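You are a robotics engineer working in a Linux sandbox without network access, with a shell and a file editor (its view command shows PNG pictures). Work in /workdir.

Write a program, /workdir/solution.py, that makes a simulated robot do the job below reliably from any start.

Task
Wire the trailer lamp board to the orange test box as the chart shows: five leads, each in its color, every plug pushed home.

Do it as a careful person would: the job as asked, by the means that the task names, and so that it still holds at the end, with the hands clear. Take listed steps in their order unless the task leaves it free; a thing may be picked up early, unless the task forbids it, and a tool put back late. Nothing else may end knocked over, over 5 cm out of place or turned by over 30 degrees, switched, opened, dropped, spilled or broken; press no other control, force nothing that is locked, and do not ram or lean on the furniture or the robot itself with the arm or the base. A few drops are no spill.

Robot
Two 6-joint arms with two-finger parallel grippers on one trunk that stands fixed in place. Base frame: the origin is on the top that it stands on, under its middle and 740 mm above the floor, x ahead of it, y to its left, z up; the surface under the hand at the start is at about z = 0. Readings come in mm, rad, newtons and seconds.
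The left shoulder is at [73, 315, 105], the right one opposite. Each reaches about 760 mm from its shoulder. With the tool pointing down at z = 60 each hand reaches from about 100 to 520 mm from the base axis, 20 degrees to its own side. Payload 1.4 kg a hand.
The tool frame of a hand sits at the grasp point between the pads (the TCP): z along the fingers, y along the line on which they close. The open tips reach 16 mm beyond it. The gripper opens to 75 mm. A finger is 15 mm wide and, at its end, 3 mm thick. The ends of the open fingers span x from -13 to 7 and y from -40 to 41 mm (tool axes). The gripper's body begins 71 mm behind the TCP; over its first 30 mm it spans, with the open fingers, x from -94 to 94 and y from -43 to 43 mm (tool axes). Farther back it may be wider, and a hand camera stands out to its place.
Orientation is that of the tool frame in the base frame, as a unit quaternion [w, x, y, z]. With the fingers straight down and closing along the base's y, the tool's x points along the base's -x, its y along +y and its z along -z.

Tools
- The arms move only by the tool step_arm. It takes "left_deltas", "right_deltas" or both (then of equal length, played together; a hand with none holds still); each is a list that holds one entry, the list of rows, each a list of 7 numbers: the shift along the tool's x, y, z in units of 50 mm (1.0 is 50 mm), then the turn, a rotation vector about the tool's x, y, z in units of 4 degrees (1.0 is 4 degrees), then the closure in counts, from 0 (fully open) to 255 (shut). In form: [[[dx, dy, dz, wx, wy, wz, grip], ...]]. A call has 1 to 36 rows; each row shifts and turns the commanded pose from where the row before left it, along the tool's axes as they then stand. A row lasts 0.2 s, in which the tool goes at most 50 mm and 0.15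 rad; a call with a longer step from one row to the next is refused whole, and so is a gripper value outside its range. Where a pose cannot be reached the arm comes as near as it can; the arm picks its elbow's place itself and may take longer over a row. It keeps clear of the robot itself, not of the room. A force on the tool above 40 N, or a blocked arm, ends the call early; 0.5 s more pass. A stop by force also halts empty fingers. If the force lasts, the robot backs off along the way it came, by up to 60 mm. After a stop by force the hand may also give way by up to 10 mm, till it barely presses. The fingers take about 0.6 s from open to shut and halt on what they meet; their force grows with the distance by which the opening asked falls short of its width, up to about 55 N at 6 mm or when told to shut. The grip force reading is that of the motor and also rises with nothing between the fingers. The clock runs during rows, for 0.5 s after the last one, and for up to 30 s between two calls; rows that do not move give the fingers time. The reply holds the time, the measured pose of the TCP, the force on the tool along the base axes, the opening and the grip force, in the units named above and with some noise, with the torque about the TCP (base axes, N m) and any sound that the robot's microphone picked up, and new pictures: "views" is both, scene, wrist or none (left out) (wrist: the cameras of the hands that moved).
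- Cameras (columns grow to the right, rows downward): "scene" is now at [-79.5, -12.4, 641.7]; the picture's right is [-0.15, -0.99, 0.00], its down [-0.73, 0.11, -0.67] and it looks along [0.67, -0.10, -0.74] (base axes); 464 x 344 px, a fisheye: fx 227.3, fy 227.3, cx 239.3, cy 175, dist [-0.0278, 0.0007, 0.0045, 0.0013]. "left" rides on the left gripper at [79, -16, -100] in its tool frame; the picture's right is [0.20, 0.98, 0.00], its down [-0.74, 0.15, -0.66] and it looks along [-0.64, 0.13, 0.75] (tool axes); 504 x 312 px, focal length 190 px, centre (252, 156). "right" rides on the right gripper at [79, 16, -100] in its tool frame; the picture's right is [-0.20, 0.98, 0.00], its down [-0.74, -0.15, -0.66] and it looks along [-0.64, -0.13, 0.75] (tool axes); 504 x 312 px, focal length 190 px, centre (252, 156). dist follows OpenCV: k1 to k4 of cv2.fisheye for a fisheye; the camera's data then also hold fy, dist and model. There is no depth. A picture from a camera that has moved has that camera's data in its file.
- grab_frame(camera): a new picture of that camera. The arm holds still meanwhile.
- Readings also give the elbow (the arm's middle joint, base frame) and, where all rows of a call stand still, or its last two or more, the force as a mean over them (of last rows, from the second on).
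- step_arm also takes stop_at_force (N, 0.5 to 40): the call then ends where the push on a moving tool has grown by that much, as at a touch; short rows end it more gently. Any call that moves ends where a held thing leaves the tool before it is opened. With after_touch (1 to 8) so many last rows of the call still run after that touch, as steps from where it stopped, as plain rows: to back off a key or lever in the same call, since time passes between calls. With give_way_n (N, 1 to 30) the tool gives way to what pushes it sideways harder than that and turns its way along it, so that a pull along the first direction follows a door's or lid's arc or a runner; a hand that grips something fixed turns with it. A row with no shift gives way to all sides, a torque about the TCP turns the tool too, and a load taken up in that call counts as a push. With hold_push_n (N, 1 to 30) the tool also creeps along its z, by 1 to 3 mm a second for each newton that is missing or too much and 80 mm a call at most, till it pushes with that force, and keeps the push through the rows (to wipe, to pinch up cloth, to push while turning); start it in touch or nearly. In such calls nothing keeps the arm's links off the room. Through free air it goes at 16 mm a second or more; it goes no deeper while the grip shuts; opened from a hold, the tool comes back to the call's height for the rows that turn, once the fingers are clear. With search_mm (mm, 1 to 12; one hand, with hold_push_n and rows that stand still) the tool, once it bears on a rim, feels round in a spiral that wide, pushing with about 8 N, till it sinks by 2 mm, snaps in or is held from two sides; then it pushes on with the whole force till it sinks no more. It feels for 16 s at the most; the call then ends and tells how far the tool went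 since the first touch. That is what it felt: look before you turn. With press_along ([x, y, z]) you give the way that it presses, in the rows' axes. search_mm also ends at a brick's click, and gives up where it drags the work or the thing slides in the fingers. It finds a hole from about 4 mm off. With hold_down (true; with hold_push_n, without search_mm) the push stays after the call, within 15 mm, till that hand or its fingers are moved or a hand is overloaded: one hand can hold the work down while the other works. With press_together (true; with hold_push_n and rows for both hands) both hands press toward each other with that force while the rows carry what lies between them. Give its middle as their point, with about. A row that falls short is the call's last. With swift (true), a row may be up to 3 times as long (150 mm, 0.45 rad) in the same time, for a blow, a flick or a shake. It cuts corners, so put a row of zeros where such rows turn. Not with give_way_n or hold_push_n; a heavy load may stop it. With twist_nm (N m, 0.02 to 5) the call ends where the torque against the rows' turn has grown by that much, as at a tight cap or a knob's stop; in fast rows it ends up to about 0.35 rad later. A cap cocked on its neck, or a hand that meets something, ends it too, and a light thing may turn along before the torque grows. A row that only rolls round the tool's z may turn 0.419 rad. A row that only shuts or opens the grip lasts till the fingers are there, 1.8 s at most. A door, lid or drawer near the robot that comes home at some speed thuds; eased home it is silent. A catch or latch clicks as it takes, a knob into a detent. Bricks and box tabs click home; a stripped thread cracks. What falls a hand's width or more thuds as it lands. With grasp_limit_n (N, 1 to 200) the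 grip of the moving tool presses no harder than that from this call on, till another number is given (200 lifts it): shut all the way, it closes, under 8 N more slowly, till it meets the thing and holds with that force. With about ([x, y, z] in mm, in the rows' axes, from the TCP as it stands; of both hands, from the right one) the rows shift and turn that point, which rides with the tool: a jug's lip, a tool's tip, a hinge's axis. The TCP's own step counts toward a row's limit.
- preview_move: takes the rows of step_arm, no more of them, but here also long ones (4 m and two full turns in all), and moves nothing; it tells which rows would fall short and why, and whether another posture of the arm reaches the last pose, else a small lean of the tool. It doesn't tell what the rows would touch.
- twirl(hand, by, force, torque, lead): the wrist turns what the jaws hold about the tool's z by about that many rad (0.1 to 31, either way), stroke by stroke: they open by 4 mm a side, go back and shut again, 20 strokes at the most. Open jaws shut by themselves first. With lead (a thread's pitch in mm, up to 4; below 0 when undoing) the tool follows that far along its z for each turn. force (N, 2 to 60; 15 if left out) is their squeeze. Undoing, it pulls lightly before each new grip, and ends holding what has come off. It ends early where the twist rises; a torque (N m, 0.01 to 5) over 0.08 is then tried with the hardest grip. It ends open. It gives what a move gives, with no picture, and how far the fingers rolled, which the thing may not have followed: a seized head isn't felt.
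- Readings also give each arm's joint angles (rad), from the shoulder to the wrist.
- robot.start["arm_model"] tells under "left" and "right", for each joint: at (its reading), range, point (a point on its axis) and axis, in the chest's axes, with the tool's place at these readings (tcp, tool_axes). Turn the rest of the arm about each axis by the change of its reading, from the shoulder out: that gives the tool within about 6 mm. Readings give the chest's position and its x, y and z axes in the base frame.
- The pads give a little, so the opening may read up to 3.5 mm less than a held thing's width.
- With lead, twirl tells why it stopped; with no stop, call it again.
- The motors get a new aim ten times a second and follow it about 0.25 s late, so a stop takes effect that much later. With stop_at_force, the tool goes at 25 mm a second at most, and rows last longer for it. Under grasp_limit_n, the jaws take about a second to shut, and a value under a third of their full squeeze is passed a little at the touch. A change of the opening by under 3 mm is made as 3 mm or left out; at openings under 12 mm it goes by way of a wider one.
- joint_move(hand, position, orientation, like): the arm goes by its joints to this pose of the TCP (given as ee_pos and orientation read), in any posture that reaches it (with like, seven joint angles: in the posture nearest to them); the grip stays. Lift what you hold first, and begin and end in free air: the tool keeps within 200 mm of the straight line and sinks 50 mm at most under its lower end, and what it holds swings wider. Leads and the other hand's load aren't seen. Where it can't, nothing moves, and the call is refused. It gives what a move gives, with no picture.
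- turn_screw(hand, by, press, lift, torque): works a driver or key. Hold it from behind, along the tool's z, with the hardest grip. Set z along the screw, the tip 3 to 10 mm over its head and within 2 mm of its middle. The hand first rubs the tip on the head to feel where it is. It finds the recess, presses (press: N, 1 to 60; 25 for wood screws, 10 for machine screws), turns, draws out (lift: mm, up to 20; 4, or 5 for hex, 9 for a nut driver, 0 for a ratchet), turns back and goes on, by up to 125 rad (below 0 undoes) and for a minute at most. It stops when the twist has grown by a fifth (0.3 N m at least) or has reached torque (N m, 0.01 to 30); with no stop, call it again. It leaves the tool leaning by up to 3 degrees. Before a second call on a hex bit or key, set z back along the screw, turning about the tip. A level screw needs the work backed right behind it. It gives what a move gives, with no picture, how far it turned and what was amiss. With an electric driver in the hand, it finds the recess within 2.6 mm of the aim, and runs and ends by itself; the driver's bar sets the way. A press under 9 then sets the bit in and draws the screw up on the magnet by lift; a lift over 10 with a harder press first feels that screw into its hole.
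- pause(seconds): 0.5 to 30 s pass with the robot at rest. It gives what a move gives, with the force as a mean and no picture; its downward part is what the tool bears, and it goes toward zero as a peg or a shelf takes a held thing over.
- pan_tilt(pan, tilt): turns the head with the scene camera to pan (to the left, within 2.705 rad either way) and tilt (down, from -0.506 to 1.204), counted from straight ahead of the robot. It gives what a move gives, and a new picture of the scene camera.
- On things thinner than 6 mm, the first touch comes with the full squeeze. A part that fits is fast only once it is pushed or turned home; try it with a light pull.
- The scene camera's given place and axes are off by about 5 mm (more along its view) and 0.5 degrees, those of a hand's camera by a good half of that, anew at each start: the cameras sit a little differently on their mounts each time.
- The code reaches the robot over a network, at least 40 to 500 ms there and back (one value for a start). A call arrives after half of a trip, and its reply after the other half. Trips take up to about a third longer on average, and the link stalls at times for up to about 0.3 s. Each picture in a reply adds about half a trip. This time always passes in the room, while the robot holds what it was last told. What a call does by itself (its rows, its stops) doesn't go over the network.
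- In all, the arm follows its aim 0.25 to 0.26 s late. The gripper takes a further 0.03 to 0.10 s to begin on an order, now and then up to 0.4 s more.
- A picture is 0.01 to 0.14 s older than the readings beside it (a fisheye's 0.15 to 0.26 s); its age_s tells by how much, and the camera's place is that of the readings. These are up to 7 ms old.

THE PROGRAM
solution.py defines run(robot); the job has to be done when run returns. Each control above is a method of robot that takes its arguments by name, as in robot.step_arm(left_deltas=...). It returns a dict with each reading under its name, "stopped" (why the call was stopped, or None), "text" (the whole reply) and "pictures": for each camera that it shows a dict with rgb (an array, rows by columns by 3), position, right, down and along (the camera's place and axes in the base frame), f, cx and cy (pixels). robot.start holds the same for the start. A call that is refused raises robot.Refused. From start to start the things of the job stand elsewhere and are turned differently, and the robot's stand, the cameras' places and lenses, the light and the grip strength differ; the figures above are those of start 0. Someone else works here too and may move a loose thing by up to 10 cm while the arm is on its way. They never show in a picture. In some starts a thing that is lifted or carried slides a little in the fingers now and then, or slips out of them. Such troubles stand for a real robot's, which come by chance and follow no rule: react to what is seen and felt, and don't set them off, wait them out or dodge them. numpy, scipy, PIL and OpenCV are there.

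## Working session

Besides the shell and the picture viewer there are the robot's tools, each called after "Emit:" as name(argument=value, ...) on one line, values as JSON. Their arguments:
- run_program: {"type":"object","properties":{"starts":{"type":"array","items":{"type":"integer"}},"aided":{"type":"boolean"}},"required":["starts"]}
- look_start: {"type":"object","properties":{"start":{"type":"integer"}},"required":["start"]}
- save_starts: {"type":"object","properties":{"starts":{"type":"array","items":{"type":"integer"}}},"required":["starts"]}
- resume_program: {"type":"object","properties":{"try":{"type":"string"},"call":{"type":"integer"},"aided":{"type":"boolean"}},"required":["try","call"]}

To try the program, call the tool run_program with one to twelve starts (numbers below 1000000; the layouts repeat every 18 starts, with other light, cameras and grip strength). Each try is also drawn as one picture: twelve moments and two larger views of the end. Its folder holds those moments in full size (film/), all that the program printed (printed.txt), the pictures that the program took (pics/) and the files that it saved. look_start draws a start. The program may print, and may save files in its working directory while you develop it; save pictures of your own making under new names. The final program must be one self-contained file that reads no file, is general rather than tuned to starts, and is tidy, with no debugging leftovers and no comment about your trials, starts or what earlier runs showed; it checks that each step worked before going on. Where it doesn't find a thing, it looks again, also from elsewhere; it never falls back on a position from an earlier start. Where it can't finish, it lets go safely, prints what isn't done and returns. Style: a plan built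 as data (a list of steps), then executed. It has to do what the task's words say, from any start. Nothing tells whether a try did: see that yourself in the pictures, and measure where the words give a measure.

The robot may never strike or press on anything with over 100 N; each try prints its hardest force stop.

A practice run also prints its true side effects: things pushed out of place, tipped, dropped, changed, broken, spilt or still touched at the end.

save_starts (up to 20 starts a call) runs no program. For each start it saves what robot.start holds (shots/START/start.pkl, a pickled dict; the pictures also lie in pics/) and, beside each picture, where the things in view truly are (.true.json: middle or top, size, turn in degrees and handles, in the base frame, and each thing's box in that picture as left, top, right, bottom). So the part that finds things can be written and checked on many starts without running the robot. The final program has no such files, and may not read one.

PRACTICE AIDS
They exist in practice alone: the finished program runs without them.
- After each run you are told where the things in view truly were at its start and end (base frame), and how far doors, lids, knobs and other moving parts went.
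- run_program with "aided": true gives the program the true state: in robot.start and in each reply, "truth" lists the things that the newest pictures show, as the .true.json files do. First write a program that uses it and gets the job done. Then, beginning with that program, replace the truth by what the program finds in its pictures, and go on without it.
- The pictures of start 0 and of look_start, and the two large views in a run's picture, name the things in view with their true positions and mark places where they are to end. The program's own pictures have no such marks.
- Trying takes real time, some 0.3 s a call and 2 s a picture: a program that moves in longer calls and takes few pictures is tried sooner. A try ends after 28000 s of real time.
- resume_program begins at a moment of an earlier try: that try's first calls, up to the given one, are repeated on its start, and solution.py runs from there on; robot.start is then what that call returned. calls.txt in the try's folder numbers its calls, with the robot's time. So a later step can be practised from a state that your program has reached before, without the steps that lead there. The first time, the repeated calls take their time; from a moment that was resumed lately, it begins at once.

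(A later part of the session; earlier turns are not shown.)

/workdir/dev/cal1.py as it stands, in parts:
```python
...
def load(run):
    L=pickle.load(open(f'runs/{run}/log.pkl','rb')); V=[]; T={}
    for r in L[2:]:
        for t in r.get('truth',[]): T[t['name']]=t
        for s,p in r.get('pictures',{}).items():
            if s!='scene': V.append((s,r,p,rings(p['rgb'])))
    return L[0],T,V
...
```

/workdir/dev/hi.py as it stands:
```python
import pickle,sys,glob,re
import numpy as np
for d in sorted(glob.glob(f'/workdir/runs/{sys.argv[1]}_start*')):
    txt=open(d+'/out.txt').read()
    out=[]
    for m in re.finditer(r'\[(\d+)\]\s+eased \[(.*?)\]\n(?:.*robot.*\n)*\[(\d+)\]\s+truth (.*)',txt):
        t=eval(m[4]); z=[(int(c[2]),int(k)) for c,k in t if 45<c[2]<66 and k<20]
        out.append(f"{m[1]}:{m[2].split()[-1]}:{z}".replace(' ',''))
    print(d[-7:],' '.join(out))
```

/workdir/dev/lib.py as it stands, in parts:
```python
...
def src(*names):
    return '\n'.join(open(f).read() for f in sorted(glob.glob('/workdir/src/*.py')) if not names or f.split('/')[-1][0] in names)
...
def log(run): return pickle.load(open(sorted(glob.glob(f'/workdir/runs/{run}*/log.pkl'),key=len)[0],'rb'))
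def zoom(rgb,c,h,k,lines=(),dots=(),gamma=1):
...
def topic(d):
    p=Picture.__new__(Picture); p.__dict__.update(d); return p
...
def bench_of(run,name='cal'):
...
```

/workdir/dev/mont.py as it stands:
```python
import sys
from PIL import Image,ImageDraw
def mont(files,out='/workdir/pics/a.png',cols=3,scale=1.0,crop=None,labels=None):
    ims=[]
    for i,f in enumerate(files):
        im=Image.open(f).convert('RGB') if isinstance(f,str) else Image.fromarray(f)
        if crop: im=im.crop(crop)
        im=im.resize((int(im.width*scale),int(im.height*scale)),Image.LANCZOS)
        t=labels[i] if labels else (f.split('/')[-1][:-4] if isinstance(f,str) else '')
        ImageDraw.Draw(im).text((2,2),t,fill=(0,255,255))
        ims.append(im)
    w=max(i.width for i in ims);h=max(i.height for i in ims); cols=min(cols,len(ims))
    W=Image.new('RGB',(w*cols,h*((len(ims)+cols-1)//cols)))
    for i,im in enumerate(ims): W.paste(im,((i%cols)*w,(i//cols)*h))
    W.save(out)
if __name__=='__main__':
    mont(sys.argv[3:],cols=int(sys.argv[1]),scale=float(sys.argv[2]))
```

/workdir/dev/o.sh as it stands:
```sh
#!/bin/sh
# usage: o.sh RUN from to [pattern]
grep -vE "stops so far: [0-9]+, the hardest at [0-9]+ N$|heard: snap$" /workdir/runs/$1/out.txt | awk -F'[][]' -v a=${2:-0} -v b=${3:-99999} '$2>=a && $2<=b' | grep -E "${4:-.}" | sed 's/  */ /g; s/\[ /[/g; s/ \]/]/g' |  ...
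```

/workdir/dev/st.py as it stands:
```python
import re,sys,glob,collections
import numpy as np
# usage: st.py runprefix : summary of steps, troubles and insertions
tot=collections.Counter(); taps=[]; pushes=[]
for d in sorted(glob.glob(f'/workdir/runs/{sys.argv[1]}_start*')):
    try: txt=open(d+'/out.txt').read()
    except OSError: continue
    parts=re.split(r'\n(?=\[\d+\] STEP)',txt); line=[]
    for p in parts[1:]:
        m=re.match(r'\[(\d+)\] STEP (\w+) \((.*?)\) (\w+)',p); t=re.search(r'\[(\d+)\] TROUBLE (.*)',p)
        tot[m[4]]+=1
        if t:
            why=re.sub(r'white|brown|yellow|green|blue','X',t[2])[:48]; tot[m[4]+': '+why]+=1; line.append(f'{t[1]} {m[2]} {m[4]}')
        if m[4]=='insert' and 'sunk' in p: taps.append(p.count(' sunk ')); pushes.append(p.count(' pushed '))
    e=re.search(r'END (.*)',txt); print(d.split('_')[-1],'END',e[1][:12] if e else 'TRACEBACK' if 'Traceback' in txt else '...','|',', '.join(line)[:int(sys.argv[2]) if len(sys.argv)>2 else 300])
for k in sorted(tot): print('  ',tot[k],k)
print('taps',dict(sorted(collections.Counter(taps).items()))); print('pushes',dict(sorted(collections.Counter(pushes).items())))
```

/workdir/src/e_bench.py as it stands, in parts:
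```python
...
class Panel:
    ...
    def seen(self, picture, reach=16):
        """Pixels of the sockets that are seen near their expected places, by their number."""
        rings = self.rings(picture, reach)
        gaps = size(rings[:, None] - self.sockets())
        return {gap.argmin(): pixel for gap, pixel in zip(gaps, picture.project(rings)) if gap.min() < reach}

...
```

```bash
cd /workdir; W=200 dev/o.sh 038_start106 600 1300 "STEP|TROUBLE|CHANGES|robot:|laying|pick|too awk|costs" | head -120
```

```text
[609] STEP white ('back', None, 0) take_other_end 1663
[611] laying 8.6 [342. -174.] 85.0 [363. 51. 163.] 132.0
[617] found white views 1 costs [1.6]
[617] pick white right pin [382. -83. 6.5] [1. -0.3] angle -90.0 tilt 0.0
[633] STEP white ('back', 'pin', 0) insert 1707
[660] STEP white (None, 'pin', 1) hand_over 1806
[676] STEP white ('back', None, 1) insert 1857
[703] STEP yellow (None, None, 0) take_lead 1933
[705] too awkward right pin 231.0 [447. 579. 7.] [-1. 0.1]
[705] too awkward right sleeve 223.0 [447. 579. 7.] [-1. 0.1]
[705] too awkward right pin 225.0 [450. 611. 7.] [-1. 0.1]
[705] too awkward right sleeve 225.0 [450. 611. 7.] [-1. 0.1]
[705] found yellow views 1 costs [7.3 7.9]
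[705] pick yellow left sleeve [447. 578.7 6.5] [-1. 0.1] angle 100.0 tilt 0.0
[716] STEP yellow ('sleeve', None, 0) take_other_end 1972
[717] laying 8.7 [410. -170.] 111.0 [314. 82. 165.] 114.0
[726] found yellow views 2 costs [1.3]
[726] pick yellow right pin [364.8 -275.8 6.5] [0.1 -1.] angle -90.0 tilt 0.0
[743] STEP yellow ('sleeve', 'pin', 0) drop_left 2002
[749] STEP yellow (None, 'pin', 0) hand_over 2082
[765] STEP yellow ('back', None, 0) take_other_end 2122
[767] laying 8.8 [393. -129.] 96.0 [369. 98. 159.] 105.0
[773] found yellow views 1 costs [10.5]
[773] pick yellow right pin [403. -85.5 6.5] [-1. -0.3] angle 115.0 tilt 0.0
[791] TROUBLE the right hand missed the yellow plug 
[797] STEP yellow ('back', None, 0) take_other_end 2207
[798] laying 13.6 [403. -125.] 139.0 [219. 34. 129.] 121.0
[804] found yellow views 1 costs [9.2]
[804] pick yellow right pin [381. -104.9 6.5] [-0.5 -0.8] angle 115.0 tilt 0.0
[816] STEP yellow ('back', 'pin', 0) insert 2249
[849] STEP yellow (None, 'pin', 1) hand_over 2362
[865] STEP yellow ('back', None, 1) insert 2394
[898] STEP None (None, None, 0) check_wiring 2475
[904] CHANGES ['white'] [array([278.8, 244.7, 0.5]), array([388.7, 245.7, 0.5])]
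[904] STEP white (None, None, 1) take_loose_end 2497
[913] costs []
[913] TROUBLE no white plug is seen where it can be taken 
[920] STEP white (None, None, 1) unplug 2530
[930] robot: step_arm heard: pop
[931] STEP white ('back', None, 0) take_other_end 2566
[932] robot: step_arm heard: pop, pop
[932] laying 9.2 [323. -144.] 78.0 [369. 82. 155.] 122.0
[944] found white views 4 costs [11.5]
[944] pick white right pin [468.7 -317.8 6.5] [0.1 1.] angle -90.0 tilt 0.0
[947] TROUBLE the white plug is no longer where it was seen 
[954] STEP white ('back', None, 0) take_other_end 2629
[955] laying 11.0 [396. -173.] 116.0 [303. 16. 186.] 116.0
[965] found white views 3 costs [20.]
[965] pick white right pin [510.7 -297.7 6.5] [-1. -0.2] angle 115.0 tilt 0.0
[968] TROUBLE the white plug is no longer where it was seen 
[974] STEP white ('back', None, 0) take_other_end 2696
[975] laying 12.4 [376. -186.] 98.0 [346. 38. 163.] 109.0
[987] costs []
[987] TROUBLE no white plug is seen where it can be taken 
[993] STEP white ('back', None, 0) take_other_end 2757
[994] laying 13.6 [420. -177.] 128.0 [289. -9. 183.] 106.0
[1006] costs []
[1006] TROUBLE no white plug is seen where it can be taken 
[1013] STEP white ('back', None, 0) drop_left 2819
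[1018] STEP white (None, None, 0) take_lead 2858
[1038] found white views 9 costs [13.2 18.5 22.5]
[1038] pick white right pin [305.9 -14.8 6.5] [-0.8 -0.6] angle 115.0 tilt 0.0
[1064] STEP white (None, 'pin', 0) hand_over 2963
[1093] TROUBLE the left hand can't take the white plug over 
[1099] STEP white (None, 'pin', 0) hand_over 3107
[1127] TROUBLE the left hand can't take the white plug over 
[1133] STEP white (None, 'pin', 0) hand_over 3186
[1161] TROUBLE the left hand can't take the white plug over 
[1167] STEP white (None, 'pin', 0) drop_right 3261
[1172] STEP white (None, None, 0) take_lead 3261
[1180] found white views 3 costs [13.1 15.5 19.9]
[1180] pick white left sleeve [352.7 -1.6 6.5] [-0.8 -0.6] angle -95.0 tilt 0.0
[1197] STEP white ('sleeve', None, 0) take_other_end 3388
[1198] laying 9.1 [320. -160.] 95.0 [298. 104. 174.] 140.0
[1199] robot: step_arm stopped in row 17 (left hand): the arm was blocked; the commanded pose is now the measured one
[1200] TROUBLE the left arm was stopped: stopped in row 17 (left hand): the arm was blocked; the commanded pose is now the measured one 
[1203] STEP white ('sleeve', None, 0) take_other_end 3401
[1204] laying 11.4 [366. -186.] 118.0 [238. 52. 165.] 112.0
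[1205] robot: step_arm stopped in row 9 (left hand): the arm was blocked; the commanded pose is now the measured one
[1206] TROUBLE the left arm was stopped: stopped in row 9 (left hand): the arm was blocked; the commanded pose is now the measured one 
[1209] STEP white ('sleeve', None, 0) take_other_end 3415
[1210] laying 9.2 [331. -202.] 79.0 [383. 68. 154.] 109.0
[1211] robot: step_arm stopped in row 9 (left hand): the arm was blocked; the commanded pose is now the measured one
[1212] TROUBLE the left arm was stopped: stopped in row 9 (left hand): the arm was blocked; the commanded pose is now the measured one 
[1215] STEP white ('sleeve', None, 0) take_other_end 3429
[1216] laying 10.4 [356. -169.] 126.0 [207. 36. 193.] 132.0
[1217] robot: step_arm stopped in row 9 (left hand): the arm was blocked; the commanded pose is now the measured one
[1218] TROUBLE the left arm was stopped: stopped in row 9 (left hand): the arm was blocked; the commanded pose is now the measured one 
[1221] STEP white ('sleeve', None, 0) drop_left 3443
[1226] STEP white (None, None, 0) take_lead 3471
[1228] found white views 1 costs [3.4 7.9 11.4]
[1228] pick white right pin [316.9 -72.6 6.5] [-0.9 -0.4] angle 115.0 tilt 0.0
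[1243] TROUBLE the right hand missed the white plug 
[1250] STEP white (None, None, 0) take_lead 3505
[1252] found white views 1 costs [8.6 10.7 13.6]
[1252] pick white left sleeve [319. -75.2 6.5] [-0.9 -0.5] angle 90.0 tilt 0.0
[1265] robot: step_arm stopped in row 34 (left hand): the arm was blocked; the commanded pose is now the measured one
[1266] TROUBLE the left arm was stopped: stopped in row 34 (left hand): the arm was blocked; the commanded pose is now the measured one 
[1269] STEP white ('sleeve', None, 0) take_other_end 3570
[1270] robot: step_arm stopped in row 9 (left hand): the arm was blocked; the commanded pose is now the measured one
[1271] TROUBLE the left arm was stopped: stopped in row 9 (left hand): the arm was blocked; the commanded pose is now the measured one 
[1274] STEP white ('sleeve', None, 0) take_other_end 3577
[1275] robot: step_arm stopped in row 9 (left hand): the arm was blocked; the commanded pose is now the measured one
[1276] TROUBLE the left arm was stopped: stopped in row 9 (left hand): the arm was blocked; the commanded pose is now the measured one 
[1279] STEP white ('sleeve', None, 0) take_other_end 3584
[1280] robot: step_arm stopped in row 9 (left hand): the arm was blocked; the commanded pose is now the measured one
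[1281] TROUBLE the left arm was stopped: stopped in row 9 (left hand): the arm was blocked; the commanded pose is now the measured one 
[1284] STEP white ('sleeve', None, 0) take_other_end 3591
[1285] laying 9.1 [412. -139.] 100.0 [364. 127. 165.] 115.0
[1286] robot: step_arm stopped in row 12 (left hand): the arm was blocked; the commanded pose is now the measured one
[1287] TROUBLE the left arm was stopped: stopped in row 12 (left hand): the arm was blocked; the commanded pose is now the measured one 
[1290] STEP white ('sleeve', None, 0) drop_left 3603
[1295] STEP None (None, None, 0) withdraw 3632
[1295] STEP None (None, None, 0) withdraw 3632
[1295] STEP None (None, None, 0) withdraw 3632
```

View /workdir/runs/038_start106/film.png

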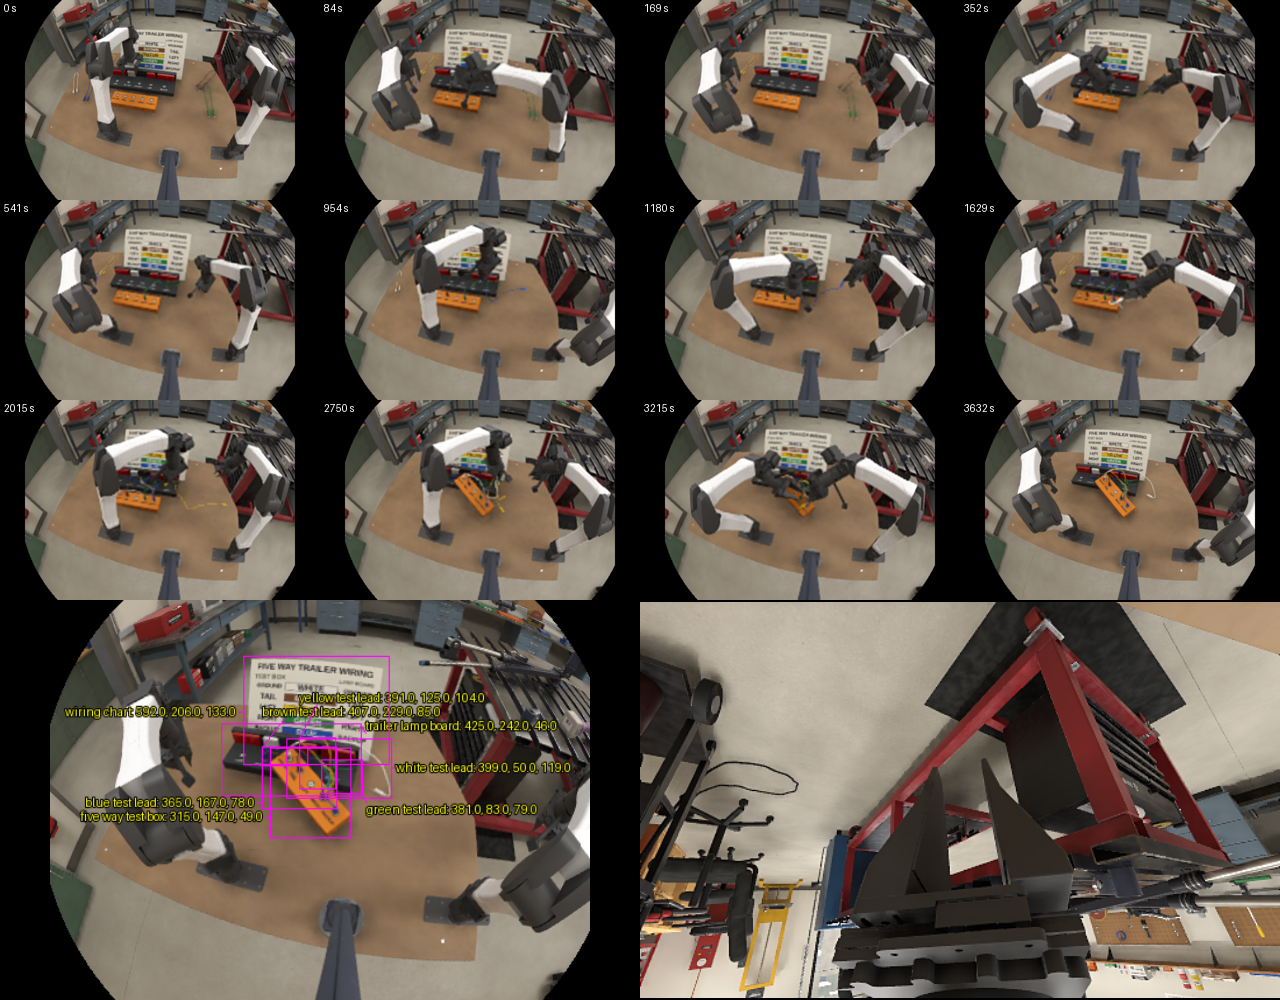

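```bash
cd /workdir; cat > dev/chk.py <<'E'
exec(open('/workdir/dev/lib.py').read()); exec(src())
run=sys.argv[1]; L=log(run); st=sorted(glob.glob(f'/workdir/runs/{run}/s*.pkl'),key=lambda f:int(f.split('/s')[-1][:-4]))
ims=[]
for nt in L['notes']:
    if nt['tag']=='check':
        name=[f for f in st if int(f.split('/s')[-1][:-4])<=nt['n']][-1].split('/')[-1][:-4]
        b=bench_of(run,name); p=topic(nt['pic']); im=p.rgb.copy()
        for panel in b.panels:
            for i,u in panel.seen(p,8).items(): print(nt['n'],panel.name,i,u); ims.append(zoom(p.rgb,u,26,6))
        ims.append(im)
mont(ims,cols=2)
E
python3 dev/chk.py 038_start106
```

```text
904 test box 0 [62.71 70.57]
```

View /workdir/pics/a.png

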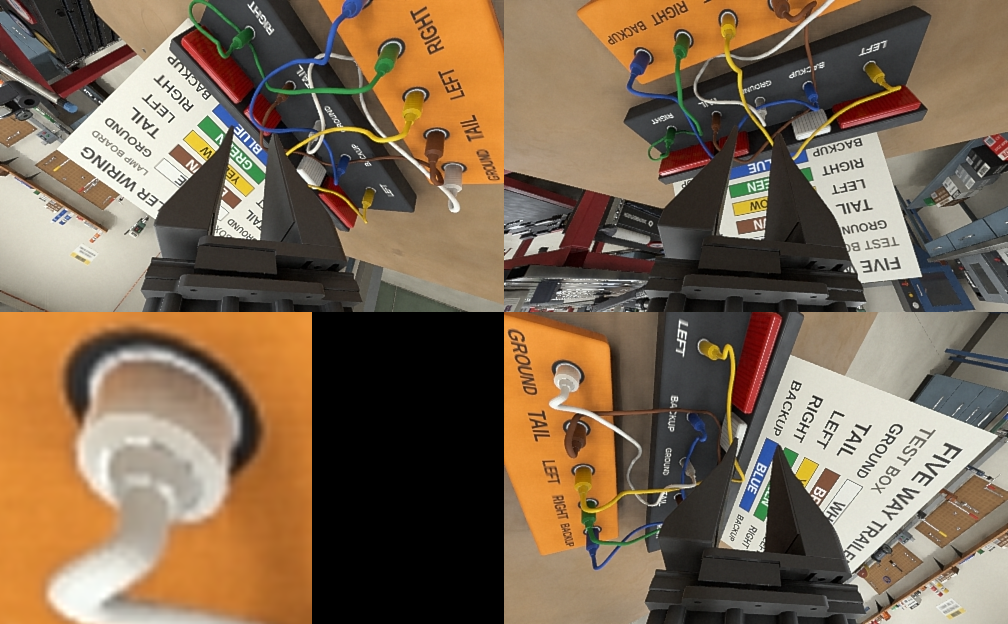

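```bash
cd /workdir; cat > dev/snd.py <<'E'
exec(open('/workdir/dev/lib.py').read())
import collections
for p in sorted(glob.glob(f'/workdir/runs/{sys.argv[1]}_*/log.pkl')):
    L=pickle.load(open(p,'rb'))['log']; c=collections.Counter((r['call'],l) for r in L for l in r['text'].split('\n') if 'heard' in l)
    print(p.split('/')[3],dict(c))
E
python3 dev/snd.py 038; python3 dev/st.py 038 10 | tail -32; python3 dev/hi.py 038 | tail -20
```

```text
038_start100 {('step_arm', 'heard: snap'): 10}
038_start101 {('step_arm', 'heard: snap'): 10}
038_start102 {('step_arm', 'heard: snap'): 10}
038_start103 {('step_arm', 'heard: snap'): 10}
038_start104 {('step_arm', 'heard: snap'): 10}
038_start105 {('step_arm', 'heard: snap'): 10}
038_start106 {('step_arm', 'heard: snap'): 10, ('step_arm', 'heard: pop'): 1, ('step_arm', 'heard: pop, pop'): 1}
038_start107 {('step_arm', 'heard: snap'): 10}
038_start108 {('step_arm', 'heard: snap'): 10}
038_start109 {('step_arm', 'heard: snap'): 10, ('step_arm', 'heard: thud'): 1}
038_start110 {('step_arm', 'heard: snap'): 10}
038_start111 {('step_arm', 'heard: snap'): 11, ('step_arm', 'heard: pop'): 1}
start108 END 10 2624.6 37 | 161 brown 
start109 END 10 2151.5 34 | 
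start110 END 10 2758.8 34 | 945 blue i
start111 END 10 2981.3 42 | 588 white 
   12 check_wiring
   42 drop_left
   1 drop_right
   133 hand_over
   8 hand_over: the X plug has turned in the right hand 
   3 hand_over: the left hand can't take the X plug over 
   128 insert
   1 insert: something holds the left hand back 
   6 insert: the X plug doesn't go home in the lamp board 
   2 move_lead
   5 review_hold
   12 survey_leads
   67 take_lead
   1 take_lead: the left arm was stopped: stopped in row 34 (lef
   1 take_lead: the right hand missed the X plug 
   3 take_loose_end
   2 take_loose_end: no X plug is seen where it can be taken 
   117 take_other_end
   7 take_other_end: no X plug is seen where it can be taken 
   2 take_other_end: the X plug is no longer where it was seen 
   1 take_other_end: the left arm was stopped: stopped in row 12 (lef
   1 take_other_end: the left arm was stopped: stopped in row 17 (lef
   6 take_other_end: the left arm was stopped: stopped in row 9 (left
   3 take_other_end: the right hand missed the X plug 
   2 unplug
   36 withdraw
taps {2: 70, 3: 36, 4: 11, 5: 4, 6: 1, 9: 1, 17: 2, 21: 1, 22: 1, 23: 1}
pushes {0: 4, 1: 47, 2: 68, 3: 2, 4: 1, 6: 1, 13: 2, 15: 3}
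tart100 140:-16.1:[] 186:-16.:[] 267:-16.3:[] 320:-16.1:[] 448:-16.3:[] 497:-16.4:[] 612:-16.3:[] 663:-15.8:[] 851:-16.4:[] 910:-15.7:[]
tart101 201:-15.9:[] 259:-15.7:[] 347:-16.3:[] 407:-15.4:[] 518:-16.2:[] 561:-16.5:[] 675:-16.4:[] 718:-15.5:[] 830:-15.8:[] 878:-16.3:[]
tart102 139:-16.8:[] 190:-16.1:[] 292:-16.9:[] 344:-16.3:[] 579:-16.8:[] 639:-16.8:[] 763:-16.5:[] 803:-16.:[] 924:-16.3:[] 968:-17.5:[]
tart103 156:-15.9:[] 200:-16.2:[] 288:-15.9:[] 333:-16.8:[] 462:-16.:[] 532:-16.1:[] 662:-15.9:[] 702:-16.6:[] 823:-16.:[] 876:-15.6:[]
tart104 151:-16.:[] 192:-16.2:[] 280:-15.6:[] 342:-16.3:[] 452:-15.5:[] 504:-15.8:[] 634:-15.9:[] 735:-15.1:[] 835:-15.7:[] 896:-15.6:[]
tart105 142:-16.2:[] 212:-16.5:[] 287:-16.:[] 680:-15.1:[] 790:-16.:[] 845:-16.4:[] 950:-14.6:[] 993:-16.:[] 1124:-16.2:[] 1188:-14.7:[]
tart106 146:-15.5:[] 192:-16.:[] 291:-15.4:[] 334:-15.9:[] 449:-15.9:[] 536:-16.2:[] 655:-15.6:[] 698:-16.4:[] 844:-16.1:[] 893:-15.8:[]
tart107 158:-16.3:[] 209:-16.4:[] 301:-15.1:[] 360:-17.:[] 489:-16.1:[] 531:-16.2:[] 662:-16.3:[] 724:-16.1:[] 840:-13.1:[] 883:-15.9:[]
tart108 148:-16.3:[] 205:-16.5:[] 288:-16.:[] 345:-16.2:[] 457:-16.:[] 517:-17.6:[] 630:-16.1:[] 672:-15.7:[] 789:-15.8:[] 832:-15.7:[]
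tart109 144:-15.6:[] 191:-15.7:[] 270:-16.:[] 326:-15.9:[] 437:-15.6:[] 481:-15.9:[] 591:-15.6:[] 633:-15.9:[] 735:-16.:[] 788:-15.4:[]
tart110 176:-15.9:[] 226:-16.6:[] 298:-16.5:[] 350:-16.2:[] 472:-16.5:[] 525:-16.4:[] 632:-16.5:[] 681:-15.9:[] 790:-16.3:[] 977:-16.5:[]
tart111 144:-16.:[] 201:-15.6:[] 283:-16.3:[] 328:-16.5:[] 441:-17.:[] 824:-16.2:[] 870:-15.4:[] 982:-16.3:[] 1021:-16.1:[] 1130:-16.5:[] 1175:-16.4:[]
```

```bash
cd /workdir; grep -n "doesn't go home" runs/038_start*/out.txt | cut -c1-120; W=150 dev/o.sh 038_start110 0 2000 "TROUBLE"; cat dev/nn.py
```

```text
runs/038_start105/out.txt:192:[448] TROUBLE the brown plug doesn't go home in the lamp board 
runs/038_start105/out.txt:244:[592] TROUBLE the brown plug doesn't go home in the lamp board 
runs/038_start106/out.txt:236:[504] TROUBLE the blue plug doesn't go home in the lamp board 
runs/038_start110/out.txt:424:[945] TROUBLE the blue plug doesn't go home in the lamp board 
runs/038_start111/out.txt:261:[588] TROUBLE the white plug doesn't go home in the lamp board 
runs/038_start111/out.txt:315:[738] TROUBLE the white plug doesn't go home in the lamp board 
[945] TROUBLE the blue plug doesn't go home in the lamp board 
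import sys
exec(open('/workdir/dev/lib.py').read()); exec(src())
# usage: nn.py tag half run:first:last ...
tags=sys.argv[1].split(','); h=int(sys.argv[2]); ims=[];lab=[]
for spec in sys.argv[3:]:
    run,a,b=spec.split(':'); L=log(run+'' )
    for n in L['notes']:
        if int(a)<=n['n']<=int(b) and (tags==['all'] or n['tag'] in tags):
            p=topic(n['pic']); lines=[l for P in n['plugs'] for l in plug_lines(p,P)]
            if h==0: im=zoom(p.rgb,[252,252],252,1,lines)[:312]
            else: im=zoom(p.rgb,p.project(apply(n['plugs'][0],[0,0,-8])) if n['plugs'] else [252,156],h,120/h,lines,gamma=0.8)
            ims.append(im); lab.append(f"{run[9:]} {n['n']} {n['tag']}")
mont(ims,cols=6 if h else 3,labels=lab)
```

```bash
cd /workdir; W=130 dev/o.sh 038_start105 318 452 "hold|insertion|socket|sunk|pushed|eased|STEP|seen|closed" | head -60; echo; W=130 dev/o.sh 038_start106 460 540 "hold|insertion|socket|sunk|pushed|eased|STEP|seen|closed" | head -44
```

```text
[319] STEP brown ('back', None, 1) insert 767
[319] insertion cost 5.4 turn -35.0 outward -34.0 100
[322] socket [0.4 1.2] 1.0 1
[324] socket [1.1 -1.1] 1.0 0
[326] socket [-1.2 0.5] 0.89 0
[331] sunk 19.4 aside [0. 5.] miss [0.3 -4.1] 0.36 [-0.5 -1.2 4.3]
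[337] sunk 6.1 aside [0. 5.] miss [3.3 -12.3] 0.53 [-0.8 0.4 9.5]
[342] sunk 2.6 aside [0. 5.] miss [-1.2 -0.5] 0.58 [-1.5 0.9 12.8]
[346] sunk 2.3 aside [0. 0.] miss [-0.2 2.2] 0.61 [-3.2 1.4 11.4]
[350] sunk 2.7 aside [0. -0.] miss [-3.4 -0.4] 0.56 [-1.3 0.5 11.]
[354] sunk 2.5 aside [0. 0.2] miss [2.2 -4.2] 0.61 [0.7 -1.2 9.7]
[359] sunk 2.3 aside [0. -0.1] miss [0.4 5.9] 0.42 [2.4 -1.6 13.8]
[367] sunk 2.7 aside [1.5 0.3] miss [-3.4 3.8] 0.53 [-2.2 1.6 13.4]
[373] sunk 2.0 aside [-1.5 0.3] miss [3.3 -3.8] 0.58 [-1.7 1.7 11.1]
[379] sunk 2.6 aside [3. 0.4] miss [-1.9 2.6] 0.58 [-2.6 2.2 11.5]
[383] sunk 1.0 aside [-3. 0.9] miss [5.5 -3.3] 0.47 [0.5 -1.2 8.3]
[387] sunk 2.2 aside [5. 0.3] miss [-7.1 -3.4] 0.56 [-3.4 2. 7.1]
[392] sunk 1.8 aside [-5. -0.2] miss [9.4 2.6] 0.53 [2.1 -0.4 8.3]
[399] sunk 2.0 aside [7. 0.3] miss [-7.9 -2.9] 0.64 [-4.1 3.6 6.7]
[404] sunk 4.7 aside [-7. -0.3] miss [-1.3 1.8] 0.33 [2.9 -1.4 7.]
[413] sunk 4.5 aside [9. 1.4] miss [-9.2 0.6] 0.42 [-4.7 2.1 5.8]
[420] sunk 4.9 aside [-9. 0.8] miss [8.4 1.1] 0.31 [2.4 -1.3 4.9]
[421] pushed 8 [0. 0.] False [-0.8 0.3 -7.3] [-3.1 2.5 23.]
[422] pushed 14 [0. 0.] False [-3.6 2.4 -13.3] [-6.3 4. 29.3]
[423] pushed 15 [0. 3.] False [-4.7 3.4 -12.9] [-5.8 4.6 26.9]
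[424] pushed 15 [-0. -3.] False [-2.1 0.9 -13.] [-3.4 2.9 26.6]
[425] pushed 15 [3. 0.] False [-4.1 3.4 -13.6] [-6.1 5.6 28.8]
[426] pushed 15 [-3. 0.] False [-5.2 -0.1 -13.5] [-5.2 3. 31.8]
[428] pushed 20 [0. 0.] False [0.5 -0.7 -4.4] [0.3 -0.6 2.2]
[430] pushed 20 [0. 3.] False [-0.5 -0.4 -3.7] [-1. 0.1 0.2]
[431] pushed 20 [-0. -3.] False [-3.7 0.8 -14.7] [-4.3 4.2 36.8]
[433] pushed 20 [3. 0.] False [1.6 -0.3 -4.5] [-0.3 0.3 2.2]
[435] pushed 20 [-3. 0.] False [-0.9 -3.3 -3.8] [-1.1 0.3 2.5]
[438] pushed 20 [0. 6.] False [-1.6 -0.1 -4.3] [0.1 0.5 1.1]
[440] pushed 20 [-0. -6.] False [-2.4 -0.5 -14.4] [-6.7 4.8 36.8]
[442] pushed 20 [6. 0.] False [2.8 -1.8 -4.1] [-0.1 -0.7 2.2]
[445] pushed 20 [-6. 0.] False [0.7 -3.4 -4.] [-0.5 0.1 2.7]
[447] eased [-0.4 -0.7 -6.3]
[451] STEP brown ('back', None, 1) review_hold 1040

[460] seen 0.76 [-0.2 0.1 4.5] [0.8 -0.5 0.]
[462] seen 0.73 [-0.3 0.8 3.7] [0.4 -0.2 -0.]
[464] closed 11.7
[467] hold left score 0.61 off [-0.9 0.5 -0.7] angle [25. 24.9] 11.7
[469] STEP blue ('back', None, 1) insert 1246
[469] insertion cost 4.2 turn -5.0 outward 3.0 100
[472] socket [0.4 0.4] 0.67 1
[474] socket [0.8 1.7] 0.61 0
[476] socket [-0.7 -1.] 0.64 0
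[481] sunk 2.8 aside [0. 5.] miss [4.6 -4.5] 0.72 [-0.2 -0.5 8.9]
[486] sunk 9.6 aside [0. 0.] miss [8.9 0.7] 0.53 [-0.2 0.8 6.8]
[487] pushed 8 [0. 0.] False [-0.6 0. -13.5] [-0.4 0.6 15.2]
[488] pushed 14 [0. 0.] False [-2.4 -0.2 -19.7] [-5. -0.2 22.5]
[489] pushed 15 [0. 3.] False [-3.4 -0.3 -20.] [-4.5 1.7 22.9]
[490] pushed 15 [-0. -3.] False [-2.8 0. -20.7] [-2.6 0. 24.5]
[491] pushed 15 [3. 0.] False [-2.8 0.1 -20.5] [-4.9 0.4 24.]
[492] pushed 15 [-3. 0.] False [-1.9 -0.8 -19.5] [-5.3 -1.4 24.]
[493] pushed 20 [0. 0.] False [-4.5 0.5 -22.7] [-3.1 2.1 32.6]
[494] pushed 20 [0. 3.] False [-6.4 -0.4 -23.] [-7.4 0.6 29.3]
[495] pushed 20 [-0. -3.] False [-4.5 0. -23.1] [-3.7 0. 32.8]
[496] pushed 20 [3. 0.] False [-6.3 0.5 -23.5] [-7. 0.8 31.1]
[497] pushed 20 [-3. 0.] False [-5. -0.5 -22.7] [-7.4 -0.9 30.4]
[498] pushed 20 [0. 6.] False [-8.1 0.2 -23.] [-5.9 0.4 29.4]
[499] pushed 20 [-0. -6.] False [-1.9 0.2 -23.3] [-6.6 -0.7 31.4]
[500] pushed 20 [6. 0.] False [-6. 1.4 -24.7] [-8.2 2.5 31.]
[501] pushed 20 [-6. 0.] False [-4.8 -1.8 -23.9] [-6.5 -0.6 29.1]
[503] eased [1.3 -0.4 -14.5]
[507] STEP blue ('back', None, 1) review_hold 1372
[510] hold left score 0.64 off [-0.7 0.2 -0.5] angle [24.9 24.9] 11.7
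[510] STEP blue ('back', None, 1) insert 1386
[510] insertion cost 3.9 turn -10.0 outward 3.0 100
[513] socket [1.2 0.3] 0.78 1
[515] socket [-0.9 0.5] 0.81 0
[517] socket [0.2 0.] 0.78 0
[523] sunk 3.4 aside [0. 5.] miss [5.9 -3.8] 0.69 [0.2 -0.9 12.9]
[528] sunk 2.7 aside [0. 0.] miss [0.4 -2.5] 0.81 [-0.4 0. 14.2]
[532] sunk 9.4 aside [0. 0.1] miss [7.5 0.7] 0.78 [-0.7 0.3 7.9]
[533] pushed 8 [0. 0.] False [-0.7 -0.8 -13.4] [0. -0.1 13.9]
[534] pushed 14 [0. 0.] True [-2.8 -0.6 -22.] [-4.4 -1.4 21.2]
[536] eased [-0.4 -1.5 -16.2]
```

```bash
cd /workdir; python3 dev/nn.py hold,hover,touch,after 50 038_start105:310:346 038_start105:420:470 038_start106:466:545
```

```text
(no output)
```

View /workdir/pics/a.png

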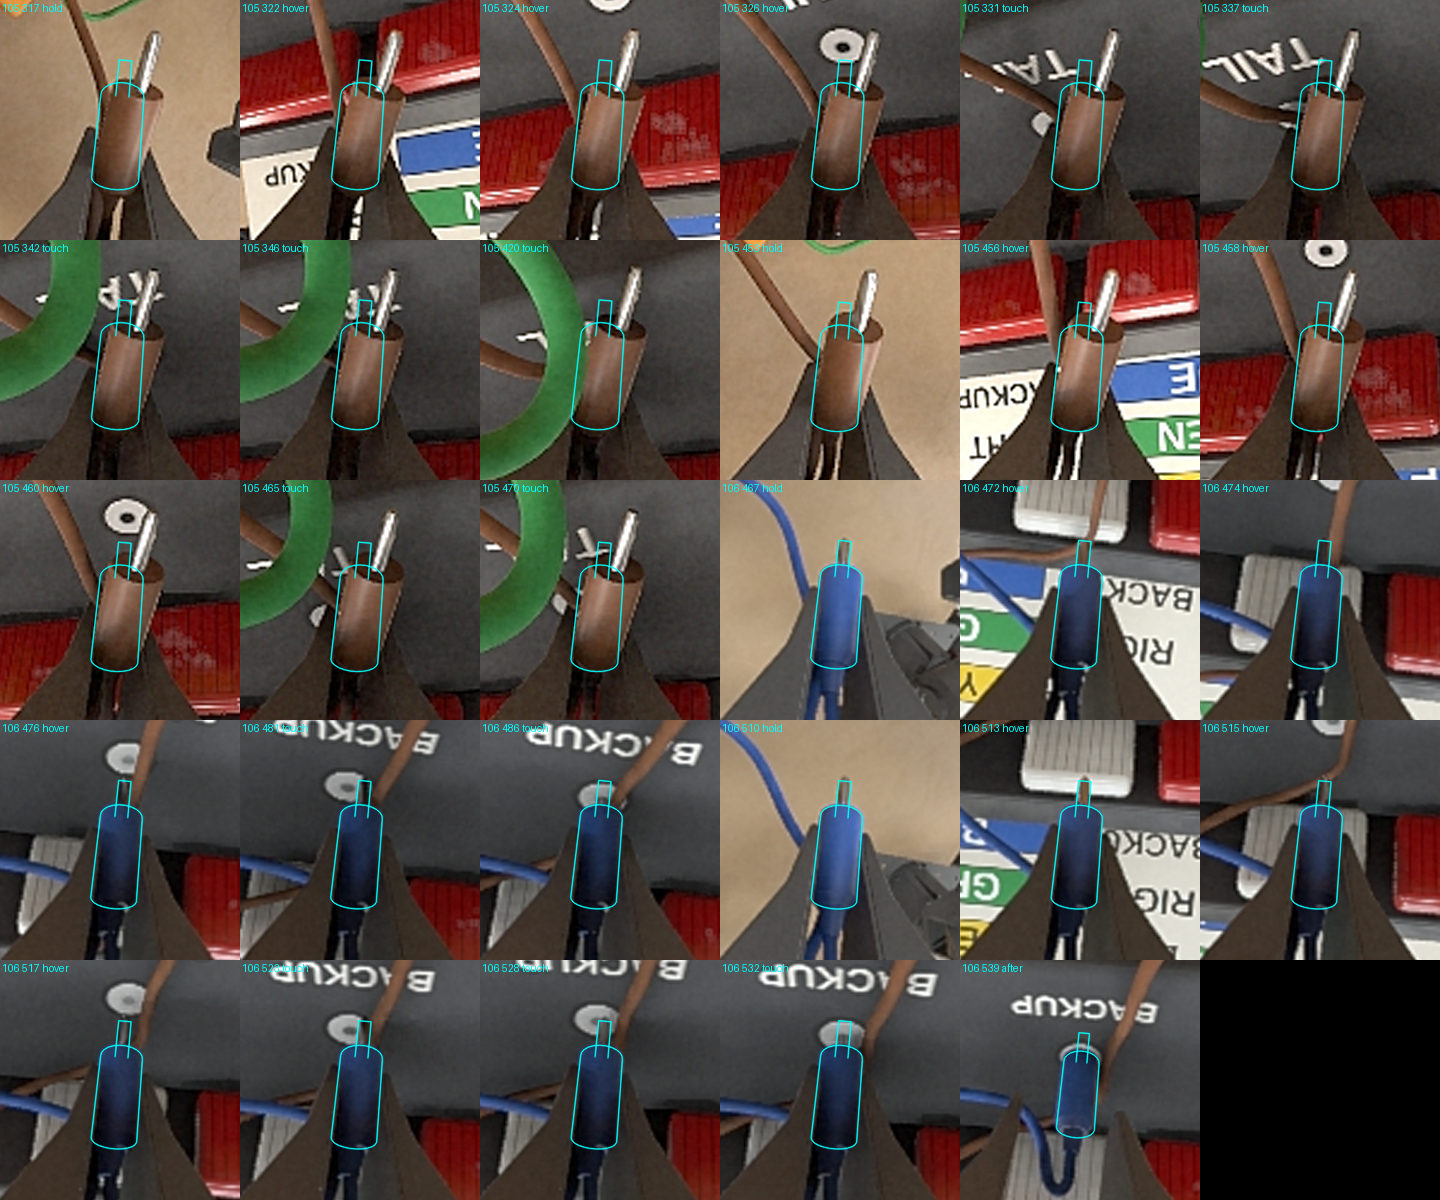

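```bash
cd /workdir; W=130 dev/o.sh 038_start105 290 319 "hold|STEP|seen|closed|settle|meet|TROU"; W=130 dev/o.sh 038_start105 450 456 hold; echo; W=130 dev/o.sh 038_start111 455 600 "hold|STEP|seen|closed|sunk|TROU|pushed 14"| head -24; echo; W=130 dev/o.sh 038_start110 790 980 "hold|STEP|seen|closed|sunk|TROU|pushed 14"| sed -n '1,14p;28,45p'; grep -h "hold left" runs/038*/out.txt runs/037*/out.txt runs/027*/out.txt | awk '{print $5}' | sort -n | head -24 | tr '\n' ' '
```

```text
[292] STEP brown (None, 'pin', 1) hand_over 683
[292] meet -95 cost [1.7 1. 0.8 0.8] [222. 25. 182.] roll 101.0 pin [0.6 -0.4 -0.7] giver [-0.3 0.8 -0.5] taker [0.2 -0.5 -0.9]
[298] seen 0.73 [1.3 -2.7 5.2] [-3.9 18.1 0.]
[298] TROUBLE the brown plug has turned in the right hand 
[306] STEP brown (None, 'pin', 1) hand_over 739
[306] meet -77 cost [7.7 6.7 7.6 7.9] [228. 42. 185.] roll 86.0 pin [0.7 -0. -0.7] giver [-0.3 0.7 -0.6] taker [0.4 -0.3 -0.9]
[310] seen 0.77 [0.2 -3.3 -0.6] [-0.9 -1.2 -0.]
[312] seen 0.7 [0.9 -1.8 -0.4] [-2.1 -0.4 0.]
[313] settle [0.8] 
[314] closed 11.9
[317] hold left score 0.49 off [4.4 0.5 3.7] angle [25. 24.9] 11.5
[319] STEP brown ('back', None, 1) insert 767
[451] STEP brown ('back', None, 1) review_hold 1040
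[453] hold left score 0.47 off [-1.4 0.2 -1.5] angle [24.9 24.4] 11.2

[455] seen 0.52 [-0.1 -0.3 2.8] [-0.3 -0.9 -0.]
[458] closed 12.9
[461] hold left score 0.41 off [1.2 0.6 1.7] angle [24.8 24.7] 11.9
[463] STEP white ('back', None, 1) insert 1203
[477] sunk -0.7 aside [0. 5.] miss [-3.9 -7.] 0.83 [0.2 -1.1 13.6]
[482] sunk 2.4 aside [0. 5.] miss [3.6 -6.2] 0.69 [2.5 -1.3 6.4]
[489] sunk 2.0 aside [0. 0.] miss [-2.4 2.3] 0.92 [-1.4 0.1 11.2]
[494] sunk 2.7 aside [0. 0.] miss [-0. 0.5] 0.94 [0.1 0.4 12.2]
[500] sunk 2.2 aside [0. -0.1] miss [-0.1 0.1] 0.92 [0.3 -0.9 13.]
[506] sunk 2.4 aside [0. 0.1] miss [2.1 -0.6] 0.89 [-3.2 1.1 11.6]
[511] sunk 1.8 aside [1.5 0.] miss [-1.9 1.] 0.92 [-5.2 0.7 7.8]
[516] sunk 2.6 aside [-1.5 -0.1] miss [3.9 -1.3] 0.75 [-1.5 0.6 10.9]
[521] sunk 2.3 aside [3. 0.3] miss [-7.2 0.8] 0.94 [-1.2 0.2 11.6]
[530] sunk 2.4 aside [-3. 0.2] miss [4. -0.7] 0.75 [1.7 -1. 7.1]
[534] sunk 4.2 aside [5. -0.7] miss [-2.4 0.2] 0.94 [-5.3 1.9 5.7]
[543] sunk 2.5 aside [-5. -0.7] miss [7.7 0.4] 0.56 [1.3 -1.4 8.7]
[547] sunk 2.9 aside [7. -0.7] miss [-10.4 1.1] 0.97 [-5. 2.6 7.3]
[553] sunk 2.2 aside [-7. -0.5] miss [6. 1.] 0.72 [2.6 -0.7 7.6]
[562] sunk 2.4 aside [9. -0.9] miss [-6.6 0.2] 0.92 [-5.1 1.1 7.6]
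[566] sunk 2.6 aside [-9. 0.8] miss [10.5 -3.2] 0.42 [1.2 -2.3 7.9]
[570] sunk 5.2 aside [2. 1.2] miss [-1.9 0.1] 0.67 [0.3 -1.5 12.7]
[572] pushed 14 [0. 0.] False [16.5 -3.5 -25.6] [-0.9 1.3 16.7]
[588] TROUBLE the white plug doesn't go home in the lamp board 
[591] STEP white ('back', None, 1) review_hold 1468

[795] STEP blue (None, 'pin', 1) hand_over 2338
[802] seen 0.65 [-0.9 -1.3 2.9] [0.8 -0.6 -0.]
[804] seen 0.64 [-1.1 -1.3 3.9] [-0.2 -0.8 0.]
[809] closed 11.7
[812] hold left score 0.5 off [-1.3 0.3 -1.4] angle [24.3 24.3] 11.7
[814] STEP blue ('back', None, 1) insert 2386
[830] sunk 2.9 aside [0. 5.] miss [5. -3.1] 0.33 [-2.2 0. 13.]
[834] sunk 2.0 aside [0. 0.] miss [-15. -3.3] 0.39 [-1.6 1.1 13.]
[838] sunk 2.2 aside [0. 0.1] miss [4.5 1.6] 0.22 [-4.1 1.3 11.9]
[844] sunk 2.1 aside [0. -0.] miss [3. 1.2] 0.36 [-2.2 1.6 13.5]
[849] sunk 1.8 aside [0. -0.1] miss [6.4 1.7] 0.36 [-4.7 1.6 12.]
[853] sunk 1.7 aside [1.5 0.3] miss [2. 1.3] 0.58 [-5.7 2.4 9.8]
[859] sunk 2.2 aside [-1.5 -0.1] miss [2.9 0.4] 0.56 [-2.4 1. 12.8]
[863] sunk 2.1 aside [3. 0.4] miss [-3.5 -1.1] 0.92 [-4. 2.4 8.5]
[945] TROUBLE the blue plug doesn't go home in the lamp board 
[948] STEP blue ('back', None, 1) review_hold 2636
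[951] hold left score 0.52 off [-0.6 0.2 0.4] angle [24.3 24.3] 11.7
[951] STEP blue ('back', None, 1) insert 2656
[964] sunk 3.2 aside [0. 5.] miss [5.8 -3.2] 0.47 [-3.7 0.4 10.7]
[969] sunk 2.1 aside [0. 0.] miss [5.2 1.5] 0.56 [-6.4 2.5 11.2]
[973] sunk 9.6 aside [0. 0.] miss [8.3 0.5] 0.42 [-0.2 -0.3 6.9]
[975] pushed 14 [0. 0.] True [-1.8 1. -21.] [-4.7 1. 24.8]
0.07 0.21 0.24 0.24 0.25 0.27 0.28 0.28 0.28 0.29 0.29 0.29 0.3 0.31 0.31 0.31 0.32 0.32 0.33 0.33 0.33 0.33 0.33 0.33 
```

```bash
cd /workdir; python3 dev/nn.py take,hold,hover,touch,after 50 038_start105:295:318 038_start111:455:500 038_start111:590:620 038_start110:795:840 038_start110:940:985; sed -n 75,143p src/c_plug.py
```

```text
        inner, outer = sample(self.kinds, pixels - depth * way), sample(self.kinds, pixels + 2.0 * way)
        inner, outer = [np.where(kind == 3, values[..., 1], values[..., 0]) for values in (inner, outer)]
        belongs = inner * (1 - np.where(kind == 1, 0.3, 0.9) * outer) * self.picture.holds(pixels)
        return (belongs * (0.3 + np.log1p(step / 20)) / 1.5) @ weight / weight.sum() / self.contrast

    def patch(self, plugs, along, across):
        """The likeness on a grid that lies along each plug and faces the camera."""
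        local = inv(self.picture.camera) @ plugs
        front, axis = local[:, None, :3, 3], local[:, None, :3, 2]
        grid = np.array(list(product(along, across)))
        pixels = self.picture.project(front + grid[:, :1] * axis + grid[:, 1:] * unit(np.cross(axis, front)), np.eye(4))
        return (sample(self.like, pixels) * self.picture.holds(pixels)).reshape(-1, len(along), len(across))

    def credit(self, plugs):
        """How much each looks like a whole plug: solid, wider than its tail, with a cord behind it and none in front."""
        solid = self.patch(plugs, np.linspace(-24, -7, 6), (-3.5, 0, 3.5)).mean((1, 2))
        beside = self.patch(plugs, np.linspace(-36, 6, 8), (-11, 11)).mean((1, 2))
        cord = self.patch(plugs, (-34, -39, -44, -49), np.linspace(-6, 6, 7)).max(2).mean(1)
        ahead = self.patch(plugs, (19, 22, 25, 28), np.linspace(-5, 5, 7)).max(2).mean(1)
        return np.clip(solid, 0, 1) ** 2 * (1 - beside) * (0.6 + 0.4 * cord) * (1 - 0.5 * ahead)

    def lying(self, height, allowed):
        """All plugs that lie level at a height and on allowed places, each with its score, the best first."""
        picture = self.picture
        thick = cv2.distanceTransform((self.like > 0.4).astype(np.uint8), cv2.DIST_L2, 5)
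        rows, columns = np.nonzero((thick == cv2.dilate(thick, np.ones((5, 5)))) & (thick > 1.9))
        if not len(rows):
            return []
        points = picture.on_level(np.c_[columns, rows] + 0.5, height)
        radii = thick[rows, columns] * apply(inv(picture.camera), points)[:, 2] / picture.f
        heading, slide, shift = np.reshape(np.meshgrid(rad(np.arange(0, 360, 8)), np.arange(4, 25, 3), (-2, 0, 2)), (3, -1))
        ways = about(2, heading) @ about(1, np.pi / 2) @ pose(np.c_[0 * slide, shift, slide])
        found, tried, kept = [], [], []
        for point in points[(radii > 3.3) & (radii < 13) & (size(points - picture.camera[:3, 3]) < 380) & allowed(points)]:
            if any(size(point - other) < 9 for other in tried):
                continue
            tried.append(point)
            starts = pose(point) @ ways
            scores = self.score(starts, 2.0) * self.credit(starts)
            if scores.max() > 0.17:
                plug, score = fit_plug([self], starts[scores.argmax()], (0, 2, 3, 0.12, 0, 0), pull=0.002)
                found.append((score * self.credit(plug[None])[0], plug))
        for score, plug in sorted(found, key=lambda item: -item[0]):
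            if score > 0.3 and not any(overlap(plug, other) for _, other in kept):
                kept.append((score, plug))
        return kept


def fit_plug(sights, guess, spread, pull=0.01):
    """The plug's pose that suits some pictures best; spread: shifts along and turns about the guess's x, y and z."""
    def poses(x):
        return guess @ pose(x[:, :3] * spread[:3], x[:, 3:] * spread[3:])

    def score(x, blur):
        return np.mean([sight.score(poses(x), blur) for sight in sights], 0)

    x = np.zeros(6)
    for blur, width in ((2.0, 1.0), (1.0, 0.25)):
        x, _ = maximise(lambda x: score(x, blur) - pull * size(x) ** 2, x, [width] * 6, rounds=7)
    return poses(x[None])[0], score(x[None], 1.0)[0]


def middle(plug):
    return apply(plug, [0, 0, -SLEEVE / 2])


def overlap(plug, other):
    body = [[0, 0, -6], [0, 0, -14], [0, 0, -22]]
    return size(apply(plug, body)[:, None] - apply(other, body)).min() < 9.5
```

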